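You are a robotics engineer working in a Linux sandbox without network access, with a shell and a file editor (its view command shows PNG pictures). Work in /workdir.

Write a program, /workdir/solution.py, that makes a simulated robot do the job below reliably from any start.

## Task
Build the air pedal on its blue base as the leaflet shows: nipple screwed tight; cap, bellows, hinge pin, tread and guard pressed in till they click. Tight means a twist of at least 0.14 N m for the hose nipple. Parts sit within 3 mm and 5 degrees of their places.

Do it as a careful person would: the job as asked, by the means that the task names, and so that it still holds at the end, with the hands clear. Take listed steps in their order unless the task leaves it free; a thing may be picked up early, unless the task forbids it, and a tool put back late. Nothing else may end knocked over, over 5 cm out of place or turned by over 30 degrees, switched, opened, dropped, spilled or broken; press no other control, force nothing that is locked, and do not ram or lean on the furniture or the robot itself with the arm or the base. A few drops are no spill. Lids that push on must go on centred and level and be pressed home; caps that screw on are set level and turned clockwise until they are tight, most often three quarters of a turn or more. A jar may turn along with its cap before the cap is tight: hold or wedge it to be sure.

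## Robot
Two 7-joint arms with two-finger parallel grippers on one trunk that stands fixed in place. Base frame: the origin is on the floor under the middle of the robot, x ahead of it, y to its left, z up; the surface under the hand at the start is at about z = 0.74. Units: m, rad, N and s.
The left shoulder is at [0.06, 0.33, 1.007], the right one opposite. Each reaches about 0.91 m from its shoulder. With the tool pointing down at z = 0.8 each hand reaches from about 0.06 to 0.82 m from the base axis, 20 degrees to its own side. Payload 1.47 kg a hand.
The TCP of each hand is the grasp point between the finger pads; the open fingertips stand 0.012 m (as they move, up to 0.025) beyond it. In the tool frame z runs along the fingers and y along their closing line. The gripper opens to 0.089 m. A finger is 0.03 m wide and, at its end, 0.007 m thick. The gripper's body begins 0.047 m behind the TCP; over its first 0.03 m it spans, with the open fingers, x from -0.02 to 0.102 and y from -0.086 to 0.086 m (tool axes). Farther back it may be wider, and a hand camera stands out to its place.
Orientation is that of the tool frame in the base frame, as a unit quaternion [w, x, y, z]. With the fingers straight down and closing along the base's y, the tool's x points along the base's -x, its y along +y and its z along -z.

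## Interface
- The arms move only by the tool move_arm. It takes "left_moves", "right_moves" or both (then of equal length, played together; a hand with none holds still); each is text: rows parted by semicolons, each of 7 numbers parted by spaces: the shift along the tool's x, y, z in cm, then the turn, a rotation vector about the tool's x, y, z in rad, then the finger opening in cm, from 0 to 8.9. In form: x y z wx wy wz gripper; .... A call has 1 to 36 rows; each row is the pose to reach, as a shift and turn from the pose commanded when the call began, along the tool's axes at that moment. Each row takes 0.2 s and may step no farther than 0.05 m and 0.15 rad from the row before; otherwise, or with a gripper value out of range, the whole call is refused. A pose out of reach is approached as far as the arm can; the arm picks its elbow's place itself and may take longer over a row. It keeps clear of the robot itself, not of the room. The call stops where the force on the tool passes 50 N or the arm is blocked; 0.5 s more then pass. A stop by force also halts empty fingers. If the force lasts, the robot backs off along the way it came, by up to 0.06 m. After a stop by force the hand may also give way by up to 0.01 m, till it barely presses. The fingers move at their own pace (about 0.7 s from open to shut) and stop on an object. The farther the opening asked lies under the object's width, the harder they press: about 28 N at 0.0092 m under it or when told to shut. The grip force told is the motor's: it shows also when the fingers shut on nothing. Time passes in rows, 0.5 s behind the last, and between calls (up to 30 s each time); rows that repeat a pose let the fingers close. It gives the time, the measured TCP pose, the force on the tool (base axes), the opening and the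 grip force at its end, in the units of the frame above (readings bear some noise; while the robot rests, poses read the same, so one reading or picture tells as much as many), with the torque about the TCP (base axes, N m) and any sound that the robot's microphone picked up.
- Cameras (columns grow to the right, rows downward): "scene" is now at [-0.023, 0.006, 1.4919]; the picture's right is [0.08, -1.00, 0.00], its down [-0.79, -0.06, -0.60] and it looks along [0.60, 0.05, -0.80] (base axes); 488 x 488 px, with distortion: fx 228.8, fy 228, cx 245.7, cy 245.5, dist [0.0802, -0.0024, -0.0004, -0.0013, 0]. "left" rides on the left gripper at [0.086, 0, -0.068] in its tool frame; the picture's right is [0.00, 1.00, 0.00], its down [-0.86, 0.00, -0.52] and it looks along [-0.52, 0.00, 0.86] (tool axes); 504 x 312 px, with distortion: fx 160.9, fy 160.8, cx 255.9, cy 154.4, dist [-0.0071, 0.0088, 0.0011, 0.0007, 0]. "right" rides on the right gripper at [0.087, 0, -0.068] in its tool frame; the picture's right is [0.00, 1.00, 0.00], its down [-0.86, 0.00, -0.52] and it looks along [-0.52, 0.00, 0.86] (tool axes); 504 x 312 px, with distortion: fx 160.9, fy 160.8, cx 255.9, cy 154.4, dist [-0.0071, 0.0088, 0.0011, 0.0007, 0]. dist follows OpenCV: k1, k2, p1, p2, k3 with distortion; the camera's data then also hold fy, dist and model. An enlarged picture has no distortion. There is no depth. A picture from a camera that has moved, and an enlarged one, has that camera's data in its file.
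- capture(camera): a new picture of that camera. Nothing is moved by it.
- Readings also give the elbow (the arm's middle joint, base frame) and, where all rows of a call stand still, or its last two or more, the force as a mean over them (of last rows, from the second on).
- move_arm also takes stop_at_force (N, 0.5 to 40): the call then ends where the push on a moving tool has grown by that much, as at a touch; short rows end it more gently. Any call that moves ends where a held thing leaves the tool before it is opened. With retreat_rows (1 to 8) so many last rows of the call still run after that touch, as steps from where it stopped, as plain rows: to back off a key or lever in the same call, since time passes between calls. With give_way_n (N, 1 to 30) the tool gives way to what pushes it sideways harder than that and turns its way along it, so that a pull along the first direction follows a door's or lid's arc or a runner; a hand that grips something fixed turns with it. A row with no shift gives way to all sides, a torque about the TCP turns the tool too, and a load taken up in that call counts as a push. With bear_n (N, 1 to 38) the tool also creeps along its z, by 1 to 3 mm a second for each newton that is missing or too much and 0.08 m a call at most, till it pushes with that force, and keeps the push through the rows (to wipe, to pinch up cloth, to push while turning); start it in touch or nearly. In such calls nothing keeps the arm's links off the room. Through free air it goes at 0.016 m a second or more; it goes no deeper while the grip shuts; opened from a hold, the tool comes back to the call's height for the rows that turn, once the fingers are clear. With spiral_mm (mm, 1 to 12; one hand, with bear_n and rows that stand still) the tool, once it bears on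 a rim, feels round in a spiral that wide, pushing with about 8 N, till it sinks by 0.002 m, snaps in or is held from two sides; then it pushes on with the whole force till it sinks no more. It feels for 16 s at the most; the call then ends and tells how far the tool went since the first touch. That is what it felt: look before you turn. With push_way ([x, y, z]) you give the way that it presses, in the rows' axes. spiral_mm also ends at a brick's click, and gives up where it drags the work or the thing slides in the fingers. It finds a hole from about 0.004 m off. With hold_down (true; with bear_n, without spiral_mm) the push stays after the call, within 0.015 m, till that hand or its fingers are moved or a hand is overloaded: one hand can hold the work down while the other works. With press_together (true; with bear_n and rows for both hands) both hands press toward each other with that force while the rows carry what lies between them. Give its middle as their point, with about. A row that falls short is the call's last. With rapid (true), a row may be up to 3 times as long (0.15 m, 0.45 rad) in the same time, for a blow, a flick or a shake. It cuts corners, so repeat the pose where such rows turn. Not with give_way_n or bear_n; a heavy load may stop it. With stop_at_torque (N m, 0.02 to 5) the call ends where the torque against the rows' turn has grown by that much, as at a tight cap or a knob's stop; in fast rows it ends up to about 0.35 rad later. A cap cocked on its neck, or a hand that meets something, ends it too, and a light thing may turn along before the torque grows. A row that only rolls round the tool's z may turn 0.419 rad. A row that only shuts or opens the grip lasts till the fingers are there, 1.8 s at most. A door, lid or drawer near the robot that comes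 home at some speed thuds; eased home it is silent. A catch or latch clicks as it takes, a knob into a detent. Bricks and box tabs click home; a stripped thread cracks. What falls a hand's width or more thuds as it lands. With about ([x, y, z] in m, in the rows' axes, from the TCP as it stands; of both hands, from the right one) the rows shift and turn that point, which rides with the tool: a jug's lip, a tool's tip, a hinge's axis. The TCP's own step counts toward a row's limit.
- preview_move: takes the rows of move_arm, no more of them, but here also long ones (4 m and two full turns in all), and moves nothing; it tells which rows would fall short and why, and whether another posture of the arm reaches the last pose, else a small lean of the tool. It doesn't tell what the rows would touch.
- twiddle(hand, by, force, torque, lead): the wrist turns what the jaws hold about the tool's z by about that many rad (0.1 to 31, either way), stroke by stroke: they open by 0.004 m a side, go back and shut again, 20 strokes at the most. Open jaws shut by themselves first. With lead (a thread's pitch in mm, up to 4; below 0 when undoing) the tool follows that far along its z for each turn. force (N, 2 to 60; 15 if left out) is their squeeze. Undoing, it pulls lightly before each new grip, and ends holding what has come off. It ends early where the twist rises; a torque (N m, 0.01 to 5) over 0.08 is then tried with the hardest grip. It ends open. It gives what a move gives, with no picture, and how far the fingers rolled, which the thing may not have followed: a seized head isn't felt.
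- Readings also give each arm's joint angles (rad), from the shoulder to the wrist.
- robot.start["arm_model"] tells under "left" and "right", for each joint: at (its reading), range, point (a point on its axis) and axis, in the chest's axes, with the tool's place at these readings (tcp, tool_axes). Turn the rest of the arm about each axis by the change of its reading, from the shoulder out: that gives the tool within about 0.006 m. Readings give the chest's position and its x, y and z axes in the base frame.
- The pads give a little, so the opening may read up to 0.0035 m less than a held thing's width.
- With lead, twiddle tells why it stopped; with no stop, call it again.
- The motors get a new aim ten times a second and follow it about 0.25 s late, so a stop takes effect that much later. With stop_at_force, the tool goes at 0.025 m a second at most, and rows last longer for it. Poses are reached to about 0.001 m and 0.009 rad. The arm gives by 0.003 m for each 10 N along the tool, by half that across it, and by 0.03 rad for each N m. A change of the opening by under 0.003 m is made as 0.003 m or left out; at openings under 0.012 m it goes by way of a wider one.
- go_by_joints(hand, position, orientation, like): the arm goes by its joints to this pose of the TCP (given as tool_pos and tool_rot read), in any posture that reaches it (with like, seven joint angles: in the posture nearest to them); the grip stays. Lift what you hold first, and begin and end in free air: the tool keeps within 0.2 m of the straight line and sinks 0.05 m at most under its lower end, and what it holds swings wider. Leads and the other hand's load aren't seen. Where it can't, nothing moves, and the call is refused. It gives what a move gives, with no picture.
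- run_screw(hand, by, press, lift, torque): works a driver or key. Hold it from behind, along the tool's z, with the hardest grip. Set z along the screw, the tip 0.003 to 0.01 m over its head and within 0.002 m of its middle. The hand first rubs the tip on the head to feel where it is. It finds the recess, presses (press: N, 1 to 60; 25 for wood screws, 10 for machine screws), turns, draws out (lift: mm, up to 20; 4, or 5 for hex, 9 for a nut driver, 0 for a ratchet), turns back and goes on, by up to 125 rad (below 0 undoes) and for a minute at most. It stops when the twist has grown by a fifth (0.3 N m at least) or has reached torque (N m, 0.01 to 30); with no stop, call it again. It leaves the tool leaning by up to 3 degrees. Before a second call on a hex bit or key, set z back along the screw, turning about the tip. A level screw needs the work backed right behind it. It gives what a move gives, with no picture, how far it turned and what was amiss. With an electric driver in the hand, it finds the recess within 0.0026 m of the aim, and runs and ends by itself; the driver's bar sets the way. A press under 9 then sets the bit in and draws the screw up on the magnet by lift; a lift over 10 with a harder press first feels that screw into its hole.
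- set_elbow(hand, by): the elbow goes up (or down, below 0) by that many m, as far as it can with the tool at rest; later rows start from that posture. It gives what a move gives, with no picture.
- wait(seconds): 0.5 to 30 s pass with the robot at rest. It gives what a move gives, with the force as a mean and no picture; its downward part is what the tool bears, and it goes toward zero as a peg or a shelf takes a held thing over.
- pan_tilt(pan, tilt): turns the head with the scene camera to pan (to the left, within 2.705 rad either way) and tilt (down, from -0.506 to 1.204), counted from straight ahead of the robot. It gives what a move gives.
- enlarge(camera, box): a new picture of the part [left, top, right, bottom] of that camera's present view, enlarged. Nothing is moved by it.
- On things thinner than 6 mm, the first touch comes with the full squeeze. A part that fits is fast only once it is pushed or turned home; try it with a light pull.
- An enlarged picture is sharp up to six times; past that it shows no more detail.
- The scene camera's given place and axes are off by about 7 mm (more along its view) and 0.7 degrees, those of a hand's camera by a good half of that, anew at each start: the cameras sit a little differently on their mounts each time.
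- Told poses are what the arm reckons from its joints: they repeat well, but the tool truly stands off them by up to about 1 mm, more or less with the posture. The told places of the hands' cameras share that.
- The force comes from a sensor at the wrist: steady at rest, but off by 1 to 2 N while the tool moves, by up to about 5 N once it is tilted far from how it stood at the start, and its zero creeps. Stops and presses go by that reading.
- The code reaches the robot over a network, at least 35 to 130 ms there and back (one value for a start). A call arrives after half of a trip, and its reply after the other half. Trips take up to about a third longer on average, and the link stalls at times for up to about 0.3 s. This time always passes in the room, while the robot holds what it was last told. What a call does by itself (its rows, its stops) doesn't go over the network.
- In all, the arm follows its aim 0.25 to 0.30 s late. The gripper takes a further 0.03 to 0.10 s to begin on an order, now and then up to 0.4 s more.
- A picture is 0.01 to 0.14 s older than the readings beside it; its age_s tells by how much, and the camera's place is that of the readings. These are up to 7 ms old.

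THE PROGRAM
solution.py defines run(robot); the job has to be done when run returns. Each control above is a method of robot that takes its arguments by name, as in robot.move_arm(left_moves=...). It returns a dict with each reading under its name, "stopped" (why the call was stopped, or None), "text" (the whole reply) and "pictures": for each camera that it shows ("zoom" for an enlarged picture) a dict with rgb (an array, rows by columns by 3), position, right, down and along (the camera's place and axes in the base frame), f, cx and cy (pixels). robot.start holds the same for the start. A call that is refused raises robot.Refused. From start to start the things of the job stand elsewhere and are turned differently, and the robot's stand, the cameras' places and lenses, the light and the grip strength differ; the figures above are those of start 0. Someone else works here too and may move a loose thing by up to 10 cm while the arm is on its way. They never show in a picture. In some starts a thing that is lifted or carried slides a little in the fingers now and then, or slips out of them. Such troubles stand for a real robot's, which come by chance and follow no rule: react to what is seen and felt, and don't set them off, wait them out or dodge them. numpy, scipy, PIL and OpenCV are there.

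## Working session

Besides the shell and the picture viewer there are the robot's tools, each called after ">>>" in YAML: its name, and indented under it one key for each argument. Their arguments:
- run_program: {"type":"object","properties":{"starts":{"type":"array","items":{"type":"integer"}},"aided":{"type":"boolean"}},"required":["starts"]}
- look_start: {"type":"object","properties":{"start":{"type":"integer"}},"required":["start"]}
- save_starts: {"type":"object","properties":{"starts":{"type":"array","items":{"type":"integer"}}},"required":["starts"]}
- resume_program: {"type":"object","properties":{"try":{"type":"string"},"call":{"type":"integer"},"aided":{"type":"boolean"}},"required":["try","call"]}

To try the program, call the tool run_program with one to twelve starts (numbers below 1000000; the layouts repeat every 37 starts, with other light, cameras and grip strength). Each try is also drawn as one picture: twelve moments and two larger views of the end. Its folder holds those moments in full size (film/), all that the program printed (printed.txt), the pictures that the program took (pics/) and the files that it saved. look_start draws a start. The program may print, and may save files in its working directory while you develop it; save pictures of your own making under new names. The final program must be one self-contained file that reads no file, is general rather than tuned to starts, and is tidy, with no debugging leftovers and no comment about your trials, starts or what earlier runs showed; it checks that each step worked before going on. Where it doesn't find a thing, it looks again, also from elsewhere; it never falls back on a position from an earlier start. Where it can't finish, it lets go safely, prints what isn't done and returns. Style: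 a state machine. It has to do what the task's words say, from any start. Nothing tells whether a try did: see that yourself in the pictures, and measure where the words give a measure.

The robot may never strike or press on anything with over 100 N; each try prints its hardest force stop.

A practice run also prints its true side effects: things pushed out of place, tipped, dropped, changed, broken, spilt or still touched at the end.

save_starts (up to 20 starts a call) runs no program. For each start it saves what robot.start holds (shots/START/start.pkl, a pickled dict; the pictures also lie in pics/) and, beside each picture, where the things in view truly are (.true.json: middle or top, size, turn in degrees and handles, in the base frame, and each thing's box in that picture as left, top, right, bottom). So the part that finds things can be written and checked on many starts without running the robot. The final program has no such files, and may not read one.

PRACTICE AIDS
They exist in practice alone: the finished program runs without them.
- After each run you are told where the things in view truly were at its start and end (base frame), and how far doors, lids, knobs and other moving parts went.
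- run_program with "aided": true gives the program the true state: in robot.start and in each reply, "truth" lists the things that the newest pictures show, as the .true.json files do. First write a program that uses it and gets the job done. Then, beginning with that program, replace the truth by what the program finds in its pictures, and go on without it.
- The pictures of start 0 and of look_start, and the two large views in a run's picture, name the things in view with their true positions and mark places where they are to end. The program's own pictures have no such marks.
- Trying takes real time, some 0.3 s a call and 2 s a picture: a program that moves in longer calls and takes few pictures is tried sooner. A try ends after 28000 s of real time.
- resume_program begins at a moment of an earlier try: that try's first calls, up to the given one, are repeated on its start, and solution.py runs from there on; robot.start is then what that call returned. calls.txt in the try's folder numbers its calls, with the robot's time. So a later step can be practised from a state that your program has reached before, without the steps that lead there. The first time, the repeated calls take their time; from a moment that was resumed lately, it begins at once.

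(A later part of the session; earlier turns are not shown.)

```bash
cd /workdir; cat src/d_plan.py
```

```text
# ----------------------------------------------------------------------------
# The bench, and how to move over it
# ----------------------------------------------------------------------------

TABLE = 0.74
DOWNWARD = np.diag([-1.0, 1.0, -1.0])
PLAY = 0.018
HOVER = 0.065
LIFT = 0.05
ROUND = ('nipple', 'cap', 'bellows', 'spring', 'pin')


def on_side(height):
    """A thing lying with its x up and its z along the bench's x."""
    return frame((0, 0, height * MM), rot_z(np.pi) @ rot_y(-np.pi / 2))


def on_head(height):
    return frame((0, 0, height * MM), rot_x(np.pi))


# The ways in which each thing can rest on a level top.
RESTS = {
    'base': [frame()], 'board': [frame()], 'rest': [frame()], 'leaflet': [frame()], 'tread': [frame()],
    'nipple': [on_side(12.2)], 'cap': [on_side(7.4), frame(), on_head(19)],
    'bellows': [frame(), on_side(22)], 'spring': [frame(), on_side(8.3)],
    'treadle': [frame((0, 0, 13 * MM))], 'pin': [on_side(8)], 'guard': [on_side(25), frame()],
}

# A way to pinch a part, in its frame. The hand comes along toward, or slopes from that about the closing
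# axis (degrees); its lowest corner sinks so far past the point (mm).
Pinch = collections.namedtuple('Pinch', 'point closing toward width slopes sink')
X, Y, Z = np.eye(3)
LEANS = (0, 14, -14, 28, -28, 42, -42)
PINCHES = {
    'nipple': [Pinch((0, 0, z), Y, -X, 24.4, (0, 25, 45, -25, -34, -46, -52), 10) for z in (9, 12, 18)]
              + [Pinch((0, 0, 7), Y, -Z, 24.4, (0, 12, 24), 5.5), Pinch((0, 0, 8.5), Z, -X, 35, LEANS, 6)]
              + [Pinch((0, 0, z), Y, -X, 24.4, (0, 25, -25), 1.9) for z in (6, -4, 16)],
    'cap': [Pinch((0, 0, z), Y, -X, 14.8, (0, 25, 45, -25, -36, -44, -52, -60), 5.5) for z in (11, 14, 16)]
           + [Pinch((0, 0, 13), Y, -Z, 14.8, (0, 14, 28), 8), Pinch((0, 0, 7), Y, Z, 14.8, (0, -33, -46), 8),
              Pinch((0, 0, 9.5), Z, -X, 19, LEANS, 5)],
    'bellows': [Pinch((0, 0, 15), Y, -Z, 44, (0, 14, 28, 42), 9), Pinch((0, 0, 17), Y, -X, 44, (0, -34, -50), 10)],
    'spring': [Pinch((0, 0, 22), Y, -Z, 16.6, (0, 14, 28, 42), 9),
               Pinch((0, 0, 23), Y, -X, 16.6, (0, -25, -33, -46, -52), 6)],
    'pin': [Pinch((0, 0, z), Y, -X, 16, (0, -12), 5.8) for z in (19, 22)]
           + [Pinch((0, 0, 8), Y, -X, 16, (0, 25, -25, 42, -42), 5.5)],
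    'treadle': [Pinch((x, 0, 7), Y, -Z, 58, LEANS, 9) for x in (55, 42, 70)],
    'tread': [Pinch((x, 0, 8), Y, -Z, 48, LEANS + (52, -52), 5) for x in (0, 15, 28)],
    'guard': [Pinch((14, s * 48, 55), Y, -X, 3, (0, 25, 45, -20, -32, -46), 12) for s in SIDES]
             + [Pinch((14, 0, 93.5), Z, -X, 3, LEANS, 12), Pinch((0, 0, 88), X, -Z, 50, LEANS[:5], 10)],
}
KNURL, KNURL_OPEN = Pinch((0, 0, 8), Y, -Z, 24.4, (), 5), 0.036
SQUEEZE = collections.defaultdict(lambda: 0.012, bellows=0.007, spring=0.007)

# The steps of the leaflet. A part goes to its seat (in the base's frame) along way. It is free till it is
# within clear of the seat, goes on by itself to within hang, and is then fastened (mm).
Step = collections.namedtuple('Step', 'kind seat way clear hang fasten')
STEPS = [
    Step('nipple', frame((BOSS[0] * MM, 0, 23 * MM)), -Z, 9, 4, 'screw'),
    Step('cap', frame((BOSS[0] * MM, 0, 35 * MM)), -Z, 14, 1.3, 'press'),
    Step('bellows', frame((STUD[0] * MM, 0, 11 * MM)), -Z, 9, 1.3, 'press'),
    Step('spring', frame((POST[0] * MM, POST[1] * MM, 11 * MM)), -Z, 16, 0, None),
    Step('spring', frame((POST[0] * MM, -POST[1] * MM, 11 * MM)), -Z, 16, 0, None),
    Step('treadle', frame((HINGE[0] * MM, 0, HINGE[1] * MM)), -Z, 28, 0, None),
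    Step('pin', frame((HINGE[0] * MM, -38 * MM, HINGE[1] * MM), rot_z(-np.pi / 2)) @ on_side(0), Y, 78.4, 1.3, 'press'),
    Step('tread', frame(((HINGE[0] + np.mean(PEG_HOLES)) * MM, 0, 40.7 * MM)), -Z, 3, 1.3, 'press'),
    Step('guard', frame((SLOT[0] * MM, 0, 11 * MM)), -Z, 14, 1.3, 'press'),
]
SEAT_OF = {step.kind: step.seat for step in STEPS}


def twins(kind):
    """The poses of a part, in its own frame, in which it looks and works the same."""
    count = 16 if kind in ROUND else 2 if kind in ('tread', 'guard') else 1
    turns = [frame(R=rot_z(2 * np.pi * k / count)) for k in range(count)]
    if kind == 'spring':
        turns += [on_head(29.5) @ T for T in turns]
    return np.array(turns)


def like(kind, pose, model):
    """Of the poses in which a part looks the same as at pose, the one that is turned least from the model."""
    alike = pose @ twins(kind)
    pose = alike[np.einsum('nij,ij->n', alike[:, :3, :3], model[:3, :3]).argmax()]
    if kind in ROUND:
        return frame(pose[:3, 3], rot(swing(model[:3, 2], pose[:3, 2])) @ model[:3, :3])
    return pose


def pinch_pose(pinch, slope, side):
    """The tool's pose in the frame of a part that it pinches."""
    y, z = side * pinch.closing, rot(slope * pinch.closing) @ pinch.toward
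    R = np.stack([np.cross(y, z), y, z], 1)
    lean = abs(slope)
    across = (14.5 - pinch.sink * np.sin(lean)) * min(1, lean / rad(25))
    depth = (pinch.sink - (14.5 - across) * np.sin(lean)) / np.cos(lean)
    on_pad = np.array([across * np.sign(R[:, 0] @ pinch.toward), 0, tip_length(pinch.width * MM) / MM - depth])
    return frame((pinch.point - R @ on_pad) * MM, R)


@functools.lru_cache(None)
def holds(kind):
    """All ways to hold a part: poses of the tool in its frame, the widths, how poor each is, the points."""
    found = []
    for rank, pinch in enumerate(PINCHES[kind]):
        balls = hand_balls(pinch.width * MM + PLAY)
        for slope, side in itertools.product(rad(pinch.slopes), SIDES):
            pose = pinch_pose(pinch, slope, side)
            if kind == 'pin' and pinch.point[2] > 15 and pose[2, 0] < 0:
                continue
            if (SHAPES[kind].gap(carry(pose, balls[:, :3])) > balls[:, 3] + 0.002).all():
                fault = 0.04 * rank + 0.5 * abs(slope) + 1.2 * (pinch.sink < 3) + 0.5 * (kind in ROUND) * pinch.closing[2]
                found.append((pose, pinch.width * MM, fault, np.multiply(pinch.point, MM)))
    return [np.array(column) for column in zip(*found)]


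class Thing:
    """fitted: it sits on the base. glimpse: how it showed in the wide picture in which it was found."""

    def __init__(self, kind, pose):
        self.kind, self.shape, self.pose = kind, SHAPES[kind], pose
        self.fitted = False
        self.glimpse = None

    @property
    def corners(self):
        return carry(self.pose, self.shape.corners)

    @property
    def middle(self):
        return carry(self.pose, self.shape.middle)


def place_balls(poses, balls):
    centres = balls[:, :3] @ poses[:, :3, :3].transpose(0, 2, 1) + poses[:, None, :3, 3]
    return np.concatenate([centres, np.broadcast_to(balls[:, 3:], centres.shape[:2] + (1,))], 2)


def backed(poses, distance):
    """Tool poses drawn back along their fingers."""
    return poses @ frame((0, 0, -distance))


def spread_for(width, skew=0.0):
    """How wide the fingers open to come down over a part that lies askew to them."""
    return min(width / np.cos(skew) + 0.022 * np.tan(abs(skew)) + PLAY, WIDEST)


# tool is where the hand takes the part. hold is that pose in the part's frame once the fingers have squared it.
Plan = collections.namedtuple('Plan', 'cost arm width skew tool hold stopover')


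class Bench:
    """What stands where, and how much room that leaves for a hand."""

    def __init__(self):
        self.things = []
        self.base = None
        self.surroundings = []
        self.sides = (-0.45, 0.45)

    def fence(self, base):
        """Keeps the hands off the other jobs at the two sides of the base."""
        motor = block((50, 400), (-800, -545), (0, 200))
        cord = prism(np.vstack([arc((190, -425), 85, 0, 180, 9), [(120, -570), (275, -570)]]), 0, 13)
        plug = block((232, 288), (-490, -385), (0, 26))
        side_job = block((20, 120), (430, 900), (0, 220))
        side_parts = block((-300, 120), (440, 900), (0, 35))
        self.surroundings = [(Shape([solid]), frame(base.pose[:3, 3]))
                             for solid in (motor, cord, plug, side_job, side_parts)]
        self.sides = base.pose[1, 3] + np.array([-0.47, 0.41])

    def move_base(self, pose):
        for thing in self.things:
            if thing.fitted:
                thing.pose = pose @ np.linalg.solve(self.base.pose, thing.pose)
        self.base.pose = pose

    def within(self, places):
        x, y = places[..., 0], places[..., 1]
        return (x > 0.25) & (x < 1.0) & (y > self.sides[0]) & (y < self.sides[1])

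    def besides(self, *things):
        return [thing for thing in self.things if thing not in things]

    def all(self, *kinds):
        return [thing for thing in self.things if thing.kind in kinds]

    def obstacles(self, without=()):
        return self.surroundings + [(t.shape, t.pose) for t in self.things if t not in without]

    def gaps(self, balls, without=(), enough=0.01):
        """For each set of balls, its clearance from the table and from every obstacle."""
        flat = balls.reshape(-1, 4)
        lows, highs = (np.ascontiguousarray(flat.T[:3] + s * (flat[:, 3] + enough)) for s in (-1, 1))
        gaps = [(balls[..., 2] - balls[..., 3]).min(1) - TABLE]
        for shape, pose in self.obstacles(without):
            corners = carry(pose, shape.corners)
            near = np.nonzero(((lows < corners.max(0)[:, None]) & (highs > corners.min(0)[:, None])).all(0))[0]
            gap = np.full(len(flat), enough)
            if len(near):
                radii = flat[near, 3]
                gap[near] = shape.gap(carry(inv(pose), flat[near, :3]), radii + enough) - radii
            gaps.append(gap.reshape(balls.shape[:2]).min(1))
        return np.stack(gaps, 1)

    def crowding(self, poses, opening, without=(), least=0.0012):
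        """How tight it is for a hand at each pose: 0 if free, infinite if it would touch."""
        gaps = self.gaps(place_balls(poses, hand_balls(opening)), without)
        cost = np.sum(np.maximum(0, 1 - gaps / np.r_[0.004, [0.010] * (gaps.shape[1] - 1)]) ** 2, 1)
        return np.where(gaps.min(1) > least, cost, np.inf)

    def effort(self, arm, poses):
        """The strain of an arm at each pose, infinite if it cannot be there."""
        postures, strain = arm.chain.inverse(poses)
        free = self.gaps(arm.chain.link_balls(postures)).min(1) > 0.005
        off_trunk = backed(poses, 0.25)[:, 0, 3] > 0.22
        return np.where(free & off_trunk, strain, np.inf)

    def access(self, arm, thing, poses, widths, rise, skew=0.0, least=0.0012):
        """The cost of taking or leaving a thing with the tool at each pose; it comes or goes by rise."""
        cost = np.where(poses[:, 2, 2] < -0.3, 0.0, np.inf)
        if thing.kind in ROUND:
            cost[np.abs(poses[:, 2, 1]) > 0.3] = np.inf
        lifted = shifted(poses, rise)
        for width in np.unique(widths):
            wide = spread_for(width, skew)
            for where, opening, without in (
                    (poses, width, [thing]), (poses, wide, [] if skew else [thing]), (lifted, width, [thing]),
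                    (backed(poses, 0.025), wide, [thing]), (shifted(poses, rise / 2), width, [thing]),
                    (backed(poses, HOVER), wide, [thing])):
                todo = np.nonzero((widths == width) & np.isfinite(cost))[0]
                if len(todo):
                    cost[todo] += 0.4 * self.crowding(where[todo], opening, without, least)
        for where in (poses, lifted, backed(poses, HOVER)):
            todo = np.nonzero(np.isfinite(cost))[0]
            if len(todo):
                cost[todo] += 0.4 * self.effort(arm, where[todo])
        return cost

    def costs(self, arm, thing, places, which, rise=LIFT * UP, skew=0.0):
        """For a thing at each of the places and each chosen hold: the least cost, that tool pose, that hold."""
        poses, widths, _, points = holds(thing.kind)
        alike = twins(thing.kind)[None]
        grips = np.broadcast_to(alike @ poses[which, None], (len(places), len(which)) + alike.shape[1:])
        tools = places[:, None, None] @ grips
        if skew:
            pivots = places[:, None, None] @ alike @ np.array([frame(point) for point in points[which]])[:, None]
            tools = shifted(frame(R=rot_z(skew)) @ shifted(tools, -pivots[..., :3, 3]), pivots[..., :3, 3])
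        widths = np.broadcast_to(widths[which][None, :, None], tools.shape[:3])
        cost = self.access(arm, thing, tools.reshape(-1, 4, 4), widths.ravel(), rise, skew).reshape(tools.shape[:3])
        best = cost.argmin(2)[..., None, None, None]
        return cost.min(2), np.take_along_axis(tools, best, 2)[:, :, 0], np.take_along_axis(grips, best, 2)[:, :, 0]

    def options(self, arms, thing, place, rise=LIFT * UP, skew=0.0):
        """For each arm: the cost of every hold of a thing at a place, the tool poses and the holds."""
        faults = holds(thing.kind)[2]
        found = {}
        for arm in arms:
            cost, tools, grips = self.costs(arm, thing, place[None], np.arange(len(faults)), rise, skew)
            found[arm] = cost[0] + faults / 2, tools[0], grips[0]
        return found

    def free_places(self, thing):
        """Poses in which a thing could be put down in the open, handy for the arms."""
        spots = np.array([(x, y, TABLE) for x in np.arange(0.42, 0.66, 0.03) for y in np.arange(-0.42, 0.43, 0.03)])
        obstacles = self.obstacles([thing])
        room = np.min([shape.gap(carry(inv(pose), spots + 0.005 * UP)) for shape, pose in obstacles], axis=0)
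        room -= thing.shape.radius
        chosen = []
        for side in SIDES:
            merit = np.minimum(room, 0.07) - 0.12 * np.linalg.norm(spots[:, :2] - (0.5, side * 0.22), axis=1)
            best = np.where((room > 0.01) & (spots[:, 1] * side > 0), merit, -np.inf)
            chosen += [spots[best.argmax()]] * bool(np.isfinite(best.max()))
        places = []
        for spot, rest in itertools.product(chosen, RESTS[thing.kind]):
            centred = shifted(rest, -carry(rest, thing.shape.middle) * [1, 1, 0])
            count = 1 if thing.kind in ROUND and abs(rest[2, 2]) > 0.5 else 12
            places += [frame(spot, rot_z(2 * np.pi * k / count)) @ centred for k in range(count)]
        return np.array(places).reshape(-1, 4, 4)

    def plan(self, arms, thing, seat, rise, placing):
        """How to take a thing so that one of the placing arms can bring it to its seat.

        If no good hold serves both ends, the plan leads to a place where it can be taken anew."""
        leave, widths = self.options(placing, thing, seat, rise), holds(thing.kind)[1]
        plans, places, onward = [], None, None
        for skew in rad([0, 20, -20, 33, -33]):
            take = self.options(arms, thing, thing.pose, skew=skew)
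            for arm in placing:
                total = take[arm][0] + leave[arm][0] + 2 * abs(skew)
                k = total.argmin()
                plans.append(Plan(total[k], arm, widths[k], skew, take[arm][1][k], take[arm][2][k], None))
            if not skew and min(plan.cost for plan in plans) < 1.6:
                break
            if places is None:
                places, onward = self.stopovers(thing, leave)
            for arm in arms:
                which = [k for k in np.argsort(take[arm][0])[:16] if np.isfinite(take[arm][0][k])]
                if which and len(places):
                    total = 0.5 * (self.costs(arm, thing, places, which)[0] + take[arm][0][which])
                    total += onward[:, None] + 0.8 + 2 * abs(skew)
                    i, j = np.unravel_index(total.argmin(), total.shape)
                    k = which[j]
                    plans.append(Plan(total[i, j], arm, widths[k], skew, take[arm][1][k], take[arm][2][k], places[i]))
            if not skew and min(plan.cost for plan in plans) < 2.4:
                break
        best = min(plans, key=lambda plan: plan.cost)
        if not np.isfinite(best.cost):
            raise Setback('no hand can take the ' + thing.kind)
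        return best

    def stopovers(self, thing, leave):
        """Free places from which a thing can go on to its seat, and the cost of that."""
        places = self.free_places(thing)
        onward = np.full(len(places), np.inf)
        for arm, (cost, _, _) in leave.items():
            which = [k for k in np.argsort(cost)[:32:2] if np.isfinite(cost[k])]
            if which and len(places):
                onward = np.minimum(onward, (self.costs(arm, thing, places, which)[0] + cost[which]).min(1))
        good = onward < min(onward.min(initial=np.inf) + 1.0, 1e3)
        return places[good], onward[good]

    def allows(self, arm, thing, tool, plan):
        """Whether a plan still works with the tool at a slightly different pose."""
        return np.isfinite(self.access(arm, thing, tool[None], np.array([plan.width]), LIFT * UP, plan.skew, 0.0)[0])

    def drop_off(self, arm, places, rise):
        """Of the places for the thing that an arm holds, the one that suits its hold best; None if none does."""
        thing = arm.load
        places = (np.array(places)[:, None] @ twins(thing.kind)).reshape(-1, 4, 4)
        widths = np.full(len(places), max(arm.opening, 0.003))
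        cost = self.access(arm, thing, places @ arm.hold, widths, rise, least=-0.0005)
        return places[cost.argmin()] if np.isfinite(cost.min()) else None

    def tips_at(self, arms, thing, point, way, opening):
        """The arm and the pose that best bring the fingertips to a point on a thing, to push it along way."""
        if abs(way[2]) > 0.5:
            yaws, leans = rad(np.arange(0, 360, 20)), rad([0, 15, -15, 30, -30, 42, -42])
            turns = [rot_z(yaw) @ rot_y(lean) @ DOWNWARD for yaw in yaws for lean in leans]
        else:
            turns = [rot(lean * np.cross(way, UP)) @ rot_z(heading(way) + yaw) @ DOWNWARD
                     for lean in rad([20, 12, 30]) for yaw in (0, np.pi)]
        edges = [(14.5 * MM * np.sign(np.round(R[:, 0] @ way, 3)), 0, tip_length(opening)) for R in turns]
        poses = np.array([frame(point - R @ edge, R) for R, edge in zip(turns, edges)])
        cost = 3 * (1 + poses[:, 2, 2]) + self.crowding(poses, opening, [thing])
        cost += self.crowding(shifted(poses, 0.03 * UP - 0.012 * way), opening)
        found = []
        for rank, arm in enumerate(arms):
            total = cost + 0.3 * rank + 0.5 * sum(self.effort(arm, shifted(poses, dz * UP)) for dz in (-0.005, 0.042))
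            found.append((total.min(), rank, arm, poses[total.argmin()]))
        if not np.isfinite(min(found)[0]):
            raise Setback('no fingertip can get to the ' + thing.kind)
        return min(found)[2:]

    def stroke(self, arms, thing, seat):
        """The arm, the first pose and the angle of the clockwise stroke that best turns a part on its seat."""
        yaws, found = rad(np.arange(180, -180, -10)), []
        for (rank, arm), slope in itertools.product(enumerate(arms), (0, 12, -12, 24, -24, 36, -36, 46, -46)):
            hold = pinch_pose(KNURL, rad(slope), 1)
            poses = np.array([seat @ frame(R=rot_z(yaw)) @ hold for yaw in yaws])
            postures = arm.chain.inverse(poses)[0]
            cost = self.effort(arm, poses) + self.effort(arm, backed(poses, 0.05))
            cost += self.crowding(poses, KNURL_OPEN, [thing, self.base])
            cost[~np.isfinite(self.crowding(poses, KNURL_OPEN, [thing]))] = np.inf
            cost[np.abs(postures - np.roll(postures, 1, 0)).max(1) > 0.6] = np.inf
            for first, count in itertools.product(range(36), range(6, 17)):
                run = np.arange(first, first + count) % 36
                found.append((cost[run].mean() / 2 + cost[run].max() / 4 + 16 / count + abs(slope) / 60 + 0.2 * rank,
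                              len(found), arm, poses[first], rad(10) * (count - 1)))
        if not np.isfinite(min(found)[0]):
            raise Setback('no hand can turn the ' + thing.kind)
        return min(found)[2:]

    def outlook(self, arm, target, yaws, distance=0.22):
        """A pose from which a hand's camera sees a point past the fingers, turned by one of the yaws."""
        outward = unit(np.cross(target - arm.chain.points[0], UP))
        sight = np.array([0.087 - 0.25 * distance, 0, 0.97 * distance - 0.068])
        turns = [(lean, rot(rad(lean) * outward) @ rot_z(yaw) @ DOWNWARD) for lean in (0, 15, 30) for yaw in yaws]
        poses = np.array([frame(target - R @ sight, R) for _, R in turns])
        cost = self.effort(arm, poses) + self.crowding(poses, WIDEST) + [lean / 100 for lean, _ in turns]
        if not np.isfinite(cost.min()):
            raise Setback('the %s hand cannot look there' % arm.side)
        return poses[cost.argmin()]

    def bulk(self, arm, poses):
        """Balls that cover a hand and its load at each pose."""
        balls = hand_balls(arm.opening)
        if arm.load:
            balls = np.vstack([balls, np.insert(carry(inv(arm.hold), arm.load.shape.rim), 3, 0.001, axis=1)])
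        return place_balls(poses, balls)

    def stand_off(self, arm):
        """Takes a hand that is close to something into free air, the way that has most room."""
        for _ in range(3):
            if self.gaps(self.bulk(arm, arm.pose[None]), [arm.load], 0.03).min() > 0.012:
                return
            homeward = unit((arm.chain.points[0] - arm.pose[:3, 3]) * [1, 1, 0])
            merits, ways = [], [UP, -arm.pose[:3, 2], unit(UP + homeward)]
            for way in ways:
                poses = np.array([shifted(arm.pose, way * distance) for distance in (0.008, 0.016, 0.028, 0.04)])
                reachable = np.isfinite(arm.chain.inverse(poses[-1:], arm.joints)[1][0])
                merits.append(np.minimum(self.gaps(self.bulk(arm, poses), [arm.load], 0.03).min(1), 0.012).sum() + reachable)
            arm.line(shifted(arm.aim, 0.04 * ways[np.argmax(merits)]), pace=0.01)

    def route(self, arm, start, end, splits=3):
        """Postures through which an arm gets from start to end with room to spare."""
        path = np.linspace(start, end, 25)
        poses = arm.chain.forward(path)[0]
        balls = np.concatenate([self.bulk(arm, poses), arm.chain.link_balls(path)], 1)
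        gaps = self.gaps(balls, [arm.load], 0.03).min(1)
        places = poses[:, :3, 3]
        tight = gaps.min() < min(0.02, 0.8 * gaps[0], 0.8 * gaps[-1])
        sags = places[:, 2].min() < min(places[0, 2], places[-1, 2]) - 0.035
        strays = np.linalg.norm(places - np.linspace(places[0], places[-1], 25), axis=1).max() > 0.17
        if not (tight or sags or strays or np.abs(end - start).max() > 2.8):
            return [end]
        k = int(np.clip(gaps.argmin(), 3, 21)) if tight else 12
        middle = np.linspace(places[0], places[-1], 25)[k]
        for rise in (0.02, 0.06, 0.11, 0.18) if splits else ():
            place = (places[k] + middle) / 2
            place[2] = max(places[k, 2], middle[2]) + rise
            via, strain = arm.chain.inverse(frame(place, poses[k, :3, :3])[None], path[k])
            if np.isfinite(strain[0]):
                legs = [self.route(arm, a, b, splits - 1) for a, b in ((start, via[0]), (via[0], end))]
                if all(legs):
                    return legs[0] + legs[1]
        return []

    def travel(self, arm, goal):
        """Takes a hand through free air to a pose."""
        self.stand_off(arm)
        postures, strain = arm.chain.inverse(goal[None])
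        stages = self.route(arm, arm.joints, postures[0]) if np.isfinite(strain[0]) else []
        if not stages:
            raise Setback('the %s arm has no free way' % arm.side)
        for k, posture in enumerate(stages, 1):
            if not arm.swing_to(goal if k == len(stages) else arm.chain.forward(posture[None])[0][0], posture):
                raise Setback('the %s arm was stopped: %s' % (arm.side, arm.stopped))

    def park(self, arm):
        side = 1 if arm.side == 'left' else -1
        goal = frame((0.33, side * 0.47, 0.98), rot_z(side * np.pi / 2) @ DOWNWARD)
        if apart(arm.pose, goal)[0] > 0.02:
            self.travel(arm, goal)
```

```bash
cd /workdir; cat src/h_job.py
```

```text
# ----------------------------------------------------------------------------
# The job, as a state machine
# ----------------------------------------------------------------------------

State = enum.Enum('State', 'ORIENT SURVEY SEARCH TAKE PUT_DOWN SEAT FASTEN CONFIRM RECOVER FINISH GIVE_UP END')

SETBACKS_PER_STEP = 10
TIGHT, TIGHT_ENOUGH = 0.23, 0.18
FIRM_PUSH = 36
TIP_OPENING = {'cap': 0.0, 'pin': 0.0}
# A part has gone in if it stops within so many mm of where it should hang.
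ROOM = {'nipple': 2.5, 'cap': 4, 'bellows': 3.5, 'spring': 5, 'treadle': 5, 'pin': 4, 'tread': 3, 'guard': 5}
# Where to try, one after another, across the way (mm).
PROBES = ((0, 0), (0, 1.6), (0, -1.6), (1.6, 0), (-1.6, 0))


class Job:
    """Each state is a method that returns the next state, or raises Setback."""

    def __init__(self, robot):
        self.robot, self.bench = robot, Bench()
        self.arms = self.left, self.right = Arm(robot, 'left'), Arm(robot, 'right')
        self.eyes = {arm: Camera(robot, arm.side, robot.start['pictures'][arm.side], arm) for arm in self.arms}
        self.survey = None
        self.done = 0
        self.begin_step()

    def begin_step(self):
        self.part, self.arm, self.stopover = None, self.left, None
        self.setbacks = self.seatings = self.fastenings = self.moves = 0
        self.fastened = False
        self.clicks = self.left.clicks + self.right.clicks

    def run(self):
        state = State.ORIENT
        while state is not State.END:
            try:
                state = getattr(self, state.name.lower() + '_state')()
            except Setback as setback:
                print('%s: %s' % (state.name, setback))
                self.setbacks += 1
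                state = State.RECOVER if self.setbacks <= SETBACKS_PER_STEP else State.GIVE_UP

    # What the step at hand asks for

    @property
    def step(self):
        return STEPS[self.done]

    @property
    def way(self):
        return rot_z(heading(self.bench.base.pose[:3, 0])) @ self.step.way

    @property
    def rise(self):
        return -self.way * (self.step.clear + (5 if self.step.kind == 'pin' else 35)) * MM

    def seat(self, short=0.0):
        """Where the part goes, or that pose some mm short of it. The tread goes where the treadle's holes are."""
        ground = self.bench.base.pose
        if self.step.kind == 'tread':
            ground = self.bench.all('treadle')[0].pose @ inv(SEAT_OF['treadle'])
        return shifted(ground @ self.step.seat, -self.way * short * MM)

    def short_of_seat(self):
        """How far (mm) the part still has to go."""
        return (like(self.part.kind, self.seat(), self.part.pose) - self.part.pose)[:3, 3] @ self.way / MM

    def clicked(self):
        return self.left.clicks + self.right.clicks > self.clicks

    def loose_parts(self):
        return [thing for thing in self.bench.all(self.step.kind) if not thing.fitted]

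    # Small skills

    def bring(self, arm, pose, opening=None):
        """Takes one arm to a pose and lets it come to rest; the other one keeps out of the way."""
        self.bench.park(self.right if arm is self.left else self.left)
        self.arm = arm
        self.bench.travel(arm, pose)
        arm.play([arm.aim] * 2, opening)

    def look(self, *points, margin=0.02):
        return self.eyes[self.arm].look(np.vstack(points), margin)

    def check_load(self):
        if not self.arm.holding():
            raise Setback('the %s has slipped out' % self.part.kind)

    def let_go(self):
        arm = self.arm
        wide = spread_for(arm.opening)
        arm.load = None
        arm.grip(wide)
        arm.line(backed(arm.aim, HOVER), pace=0.015, dwell=2)

    def brace(self):
        """Stands the left fingers behind the far lug, one on each side of where the pin comes out."""
        bench, way = self.bench, self.way
        point = carry(bench.base.pose, np.array([HINGE[0], 37, HINGE[1] - 4]) * MM)
        arm, pose = bench.tips_at([self.left], bench.base, point, -way, 0.013)
        arm.grip(0.013)
        bench.travel(arm, shifted(pose, 0.04 * UP + 0.02 * way))
        if not (arm.line(shifted(pose, 0.006 * way), pace=0.005, stop_at_force=6) and arm.line(pose, pace=0.003, dwell=1)):
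            raise Setback('something is in the way behind the lug')
        return arm

    def unbrace(self):
        self.left.line(shifted(self.left.pose, 0.012 * self.way), pace=0.01)
        self.bench.park(self.left)

    def press(self):
        """Presses the part along its way with the fingertips till it clicks."""
        bench, part, way = self.bench, self.part, self.way
        braced, opening = part.kind == 'pin', TIP_OPENING.get(part.kind, 0.013)
        arms = [self.right] if braced else sorted(self.arms, key=lambda arm: arm is not self.arm)

        def spot():
            return carry(self.seat(self.step.hang + 4), (0, 0, part.shape.corners[:, 2].max()))
        arm, pose = bench.tips_at(arms, part, spot(), way, opening)
        planned = spot()
        arm.grip(opening)
        self.bring(arm, shifted(pose, 0.025 * UP - 0.01 * way))
        fix_base(self.look(part.corners, margin=0.055), bench)
        if not arm.steer(shifted(pose, spot() - planned), pace=0.005, dwell=1, stop_at_force=6):
            raise Setback('the %s stands higher than it should' % part.kind)
        backstop = self.brace() if braced else None
        start = arm.aim
        arm.push(way, 0.03, FIRM_PUSH, 0.0025, backstop)
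        self.relax(arm, backstop)
        arm.line(shifted(start, 0.025 * UP - 0.01 * way), pace=0.015, dwell=2)
        return self.clicked()

    def relax(self, arm, backstop):
        """Ends a push; against a backstop both hands give up their share of it by turns."""
        if backstop:
            arm.line(between(arm.aim, arm.pose, 0.5), pace=0.01)
            backstop.ease()
        arm.ease()
        if backstop:
            self.unbrace()

    def screw(self):
        """Turns the part clockwise, stroke by stroke, till the wrist reads that it is tight."""
        bench, part = self.bench, self.part
        arm, first, sweep = bench.stroke(sorted(self.arms, key=lambda arm: arm is not self.arm), part, self.seat())
        hold = inv(self.seat()) @ first
        arm.grip(KNURL_OPEN)
        self.bring(arm, backed(first, 0.05))
        fix_base(self.look(part.corners, margin=0.055), bench)
        centre, first = self.seat()[:3, 3], self.seat() @ hold
        shut = KNURL.width * MM - SQUEEZE[part.kind]

        def at(turn):
            return shifted(turned(first, -turn * UP, centre), -0.0003 * turn * UP)

        def regrip():
            turn = -rotvec(arm.aim[:3, :3] @ first[:3, :3].T)[2]
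            back = [at(t) for t in np.linspace(turn, 0, int(abs(turn) / 0.4) + 2)]
            arm.play([arm.aim] + back + [first] * 2, [KNURL_OPEN] * (len(back) + 2) + [shut], rapid=True)
            if abs(arm.opening - KNURL.width * MM) > 0.003:
                raise Setback('the fingers have missed the knurl')

        def tighten():
            regrip()
            slack = arm.twist(centre)
            for turn in rad(np.arange(3, 46, 3)):
                arm.play([at(turn)] * 2)
                if arm.twist(centre) - slack > TIGHT:
                    break
            loaded = arm.twist(centre)
            arm.play([arm.aim] * 3, KNURL_OPEN)
            return loaded - arm.twist(centre)

        if not arm.steer(first, pace=0.005, dwell=1, stop_at_force=6):
            raise Setback('the fingers cannot get round the knurl')
        first, tight = arm.aim, False
        for turns in np.arange(0, 7, sweep / (2 * np.pi)):
            regrip()
            brisk = bool(turns < 2.5 and self.fastenings == 1)
            rows = [at(t) for t in np.linspace(0, sweep, int(sweep / (0.3 if brisk else 0.13)) + 2)[1:]]
            tight = not arm.play(rows, stop_at_torque=0.12, rapid=brisk) and tighten() > TIGHT_ENOUGH
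            if tight:
                break
        arm.grip(KNURL_OPEN)
        arm.line(backed(arm.aim, 0.05), pace=0.015, dwell=2)
        return tight

    # The states

    def orient_state(self):
        """Finds the base, and learns from it how each camera sits on its mount."""
        bench = self.bench
        self.survey = None
        for arm in self.arms:
            bench.park(arm)
        self.robot.pan_tilt(pan=(0, 0.15, -0.15)[self.setbacks % 3], tilt=0.85)
        survey = Survey(Camera(self.robot, 'scene', self.robot.capture(camera='scene')['pictures']['scene']), bench)
        survey.landmarks()
        for arm, side in zip(self.arms, SIDES):
            views = []
            for yaw in (20, 110, 200):
                self.bring(arm, bench.outlook(arm, bench.base.middle, side * rad([yaw, yaw + 15])))
                views.append(self.look(bench.base.corners))
            self.eyes[arm].mount, fit = calibrate(views, bench.base.pose, 0.55)
            if fit.score < 0.5:
                raise Setback('the views of the base do not agree')
            bench.move_base(fit.pose)
            bench.park(arm)
        survey.camera.mount, fit = calibrate([survey.camera.look(bench.base.corners, 0.04)], bench.base.pose, 1, True)
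        if fit.score < 0.5:
            raise Setback('the scene camera does not agree with the hands')
        survey.landmarks()
        self.survey, self.setbacks = survey, 0
        return State.SURVEY

    def survey_state(self):
        """Looks over the bench, and decides how to go on."""
        for arm in self.arms:
            self.bench.park(arm)
        if self.done == len(STEPS):
            return State.FINISH
        self.survey.update([self.arm.load])
        if self.arm.load:
            return State.PUT_DOWN if self.stopover is not None or self.seatings >= 3 else State.SEAT
        if self.part and self.part.fitted:
            return State.CONFIRM
        return State.TAKE if self.loose_parts() else State.SEARCH

    def search_state(self):
        """Looks for the part from above with the hands' cameras."""
        bench = self.bench
        for (arm, side), x, y in itertools.product(zip(self.arms, SIDES), (0.72, 0.48), (0.08, 0.28)):
            spot = np.array([x, bench.base.pose[1, 3] + side * y, TABLE])
            try:
                self.bring(arm, bench.outlook(arm, spot, side * rad([20, 65, 110, 155]), 0.3), WIDEST)
            except Setback:
                continue
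            if find(self.eyes[arm], self.look(spot, margin=0.17), self.step.kind, bench):
                return State.TAKE
        raise Setback('the %s is nowhere in sight' % self.step.kind)

    def choose(self):
        """The loose part that is easiest to fit, and the plan for it."""
        placing = [self.right] if self.step.kind == 'pin' else self.arms
        found, trouble = [], Setback('the %s is gone' % self.step.kind)
        for thing in self.loose_parts():
            try:
                found.append((thing, self.bench.plan(self.arms, thing, self.seat(self.step.hang), self.rise, placing)))
            except Setback as setback:
                trouble = setback
        if not found:
            raise trouble
        return min(found, key=lambda pair: pair[1].cost)

    def take_state(self):
        """Hovers over the part, measures it twice on the way down, grips and lifts it."""
        bench = self.bench
        self.moves += 1
        if self.moves > 14:
            return State.GIVE_UP
        part, plan = self.choose()
        self.part, arm, others = part, plan.arm, bench.besides(part)
        offset, planned = inv(part.pose) @ plan.tool, part.pose
        part.glimpse = None
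        arm.grip(spread_for(plan.width, plan.skew))
        self.bring(arm, backed(plan.tool, HOVER))

        views = [self.look(part.corners, margin=0.025)]
        fit = seek(views[0], part.kind, part.pose, 0.02, others)
        if fit.score < SURE[part.kind]:
            raise Setback('the %s is not where it was' % part.kind)
        part.pose = like(part.kind, fit.pose, planned)
        if apart(part.pose, planned)[1] > 0.6 or not bench.allows(arm, part, part.pose @ offset, plan):
            return State.TAKE
        if not arm.line(backed(part.pose @ offset, 0.03), pace=0.01, dwell=2, stop_at_force=6):
            raise Setback('something is in the way to the ' + part.kind)
        views.append(self.look(part.corners, margin=0.01))
        spread = leeway(part.kind, part.pose, others)
        if refine(views[1:], part.kind, part.pose, spread, others, 0.002).score < 0.6 * SURE[part.kind]:
            raise Setback('the %s has been moved' % part.kind)
        part.pose = like(part.kind, refine(views, part.kind, part.pose, spread, others, 0.002).pose, planned)

        tool = part.pose @ offset
        arm.steer(backed(tool, 0.026))
        if not arm.steer(tool, pace=0.003, dwell=1, stop_at_force=5):
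            if apart(arm.pose, tool)[0] > 0.004:
                arm.line(backed(arm.aim, 0.04), pace=0.015)
                raise Setback('the fingers met something short of the ' + part.kind)
            arm.line(shifted(arm.aim, 0.0015 * UP))
        arm.grip(max(0.0, plan.width - SQUEEZE[part.kind]))
        if not arm.holding() or not -0.0075 < arm.opening - plan.width < 0.003:
            self.let_go()
            raise Setback('the fingers have missed the ' + part.kind)
        arm.load, arm.hold = part, plan.hold @ inv(tool) @ arm.pose
        self.stopover, self.seatings = plan.stopover, 0
        arm.line(shifted(arm.aim, LIFT * UP), pace=0.015, dwell=1)
        self.check_load()
        return State.SEAT if plan.stopover is None else State.PUT_DOWN

    def put_down_state(self):
        """Lays the part down in the open, to take it with another hold."""
        bench, arm, part = self.bench, self.arm, self.part
        place = None if self.stopover is None else bench.drop_off(arm, [self.stopover], LIFT * UP)
        if place is None:
            place = bench.drop_off(arm, bench.free_places(part), LIFT * UP)
        if place is None:
            raise Setback('there is no place to put down the ' + part.kind)
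        self.bring(arm, shifted(place, LIFT * UP) @ arm.hold)
        self.check_load()
        with contextlib.suppress(Setback):
            fix_load(self.look(part.corners, margin=0.012), arm, bench)
        arm.line(shifted(place, 0.005 * UP) @ arm.hold, pace=0.005, dwell=1, stop_at_force=5)
        arm.push(-UP, 0.015, 2.5)
        arm.ease()
        self.let_go()
        part.pose, self.stopover = place, None
        return State.TAKE

    def align(self, place):
        """Measures the base and the held part in one picture, and returns the seat as it is found."""
        bench, part = self.bench, self.part
        self.check_load()
        view = self.look(part.corners, carry(place, part.shape.corners), margin=0.055)
        fix_load(view, self.arm, bench)
        fix_base(view, bench)
        if part.kind == 'tread':
            treadle = bench.all('treadle')[0]
            fit = refine([view], 'treadle', bench.base.pose @ SEAT_OF['treadle'], HINGED, bench.besides(treadle), 0.003)
            treadle.pose = fit.pose
        return like(part.kind, self.seat(), place)

    def seat_state(self):
        """Carries the part over its seat, lines it up by eye, and feels it in."""
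        bench, arm, part, step = self.bench, self.arm, self.part, self.step
        self.seatings += 1
        place = bench.drop_off(arm, [self.seat(step.hang)], self.rise)
        if place is None:
            return State.PUT_DOWN
        self.bring(arm, shifted(place, self.rise + 0.04 * UP * (part.kind == 'pin')) @ arm.hold)
        place = self.align(place)
        if bench.drop_off(arm, [self.seat(step.hang)], self.rise) is None:
            return State.PUT_DOWN
        for _ in range(3):
            mouth = shifted(place, -self.way * (step.clear + 5) * MM)
            if not arm.steer(mouth @ arm.hold, pace=0.008, dwell=2, stop_at_force=6):
                raise Setback('something is in the way of the ' + part.kind)
            place = self.align(place)
            mouth = shifted(place, -self.way * (step.clear + 5) * MM)
            if np.linalg.norm(carry(mouth, part.shape.corners) - part.corners, axis=1).max() < 0.002:
                break

        way = self.way
        backstop = self.brace() if part.kind == 'pin' else None
        across = np.cross(way, bench.base.pose[:3, 0]), bench.base.pose[:3, 0]
        for a, b in PROBES:
            arm.steer(shifted(mouth, (a * across[0] + b * across[1]) * MM) @ arm.hold, dwell=1)
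            arm.push(way, (step.clear + 6) * MM, 8 if backstop else 4, np.clip(step.clear / 8, 1.5, 3) * MM)
            self.check_load()
            entered = self.clicked() or self.short_of_seat() < step.hang + ROOM[part.kind]
            if entered:
                break
            arm.ease()
            arm.line(shifted(arm.aim, -way * (step.clear + 5 - self.short_of_seat()) * MM), pace=0.006)
        if entered and backstop and not self.clicked():
            arm.push(way, 0.02, FIRM_PUSH - 8, 0.002, backstop)
        self.relax(arm, backstop)
        if not entered:
            raise Setback('the %s does not go in' % part.kind)
        self.let_go()
        part.fitted, self.fastenings = True, 0
        return State.CONFIRM

    def confirm_state(self):
        """Sees whether the part sits where it should, and whether the step is done."""
        bench, part, step = self.bench, self.part, self.step
        self.fastened = self.fastened or not step.fasten or step.fasten == 'press' and self.clicked()
        if np.linalg.norm(self.arm.pose[:3, 3] - part.middle) > 0.2:
            side = 1 if self.arm is self.left else -1
            self.bring(self.arm, bench.outlook(self.arm, part.middle, side * rad([65, 110, 20]), 0.2), WIDEST)
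        view = self.look(part.corners, margin=0.05)
        fix_base(view, bench)
        place = like(part.kind, self.seat(0 if self.fastened else step.hang), part.pose)
        fit = refine([view], part.kind, place, SEATED, bench.besides(part), 0.003)
        off = np.linalg.norm(carry(fit.pose, part.shape.middle) - carry(place, part.shape.middle))
        sits = fit.score > 0.3 and off < 0.003 and apart(like(part.kind, fit.pose, place), place)[1] < rad(6)
        if not (sits or step.fasten == 'press' and self.fastened) or not self.fastened and self.fastenings >= 2:
            part.fitted, self.fastened = False, False
            raise Setback('the %s does not sit in its place' % part.kind)
        part.pose = place
        if not self.fastened:
            return State.FASTEN
        print('fitted: the', part.kind)
        self.done += 1
        self.begin_step()
        return State.SURVEY

    def fasten_state(self):
        self.fastenings += 1
        self.fastened = self.screw() if self.step.fasten == 'screw' else self.press()
        return State.CONFIRM

    def recover_state(self):
        """Takes stock of what the hands hold, and gets them clear."""
        for arm in self.arms:
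            arm.play([arm.aim])
            if arm.load and not arm.holding():
                self.bench.things.remove(arm.load)
                arm.load = self.part = self.stopover = None
            if not arm.load and arm.holding():
                arm.grip(spread_for(arm.opening))
            self.bench.stand_off(arm)
        return State.SURVEY if self.survey else State.ORIENT

    def finish_state(self):
        print('The air pedal is built.')
        return State.END

    def give_up_state(self):
        """Lays down what is held, takes the hands away and says what is left to do."""
        for arm in self.arms:
            with contextlib.suppress(Setback):
                if arm.load:
                    self.stopover = None
                    self.put_down_state()
            with contextlib.suppress(Setback):
                if arm.holding():
                    arm.push(-UP, 0.3, 3, 0.005)
                    arm.load = None
                    arm.grip(spread_for(arm.opening))
                self.bench.park(arm)
        print('Not done:', ', '.join(step.kind for step in STEPS[self.done:]) or 'parking the hands')
        return State.END


def run(robot):
    Job(robot).run()
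```

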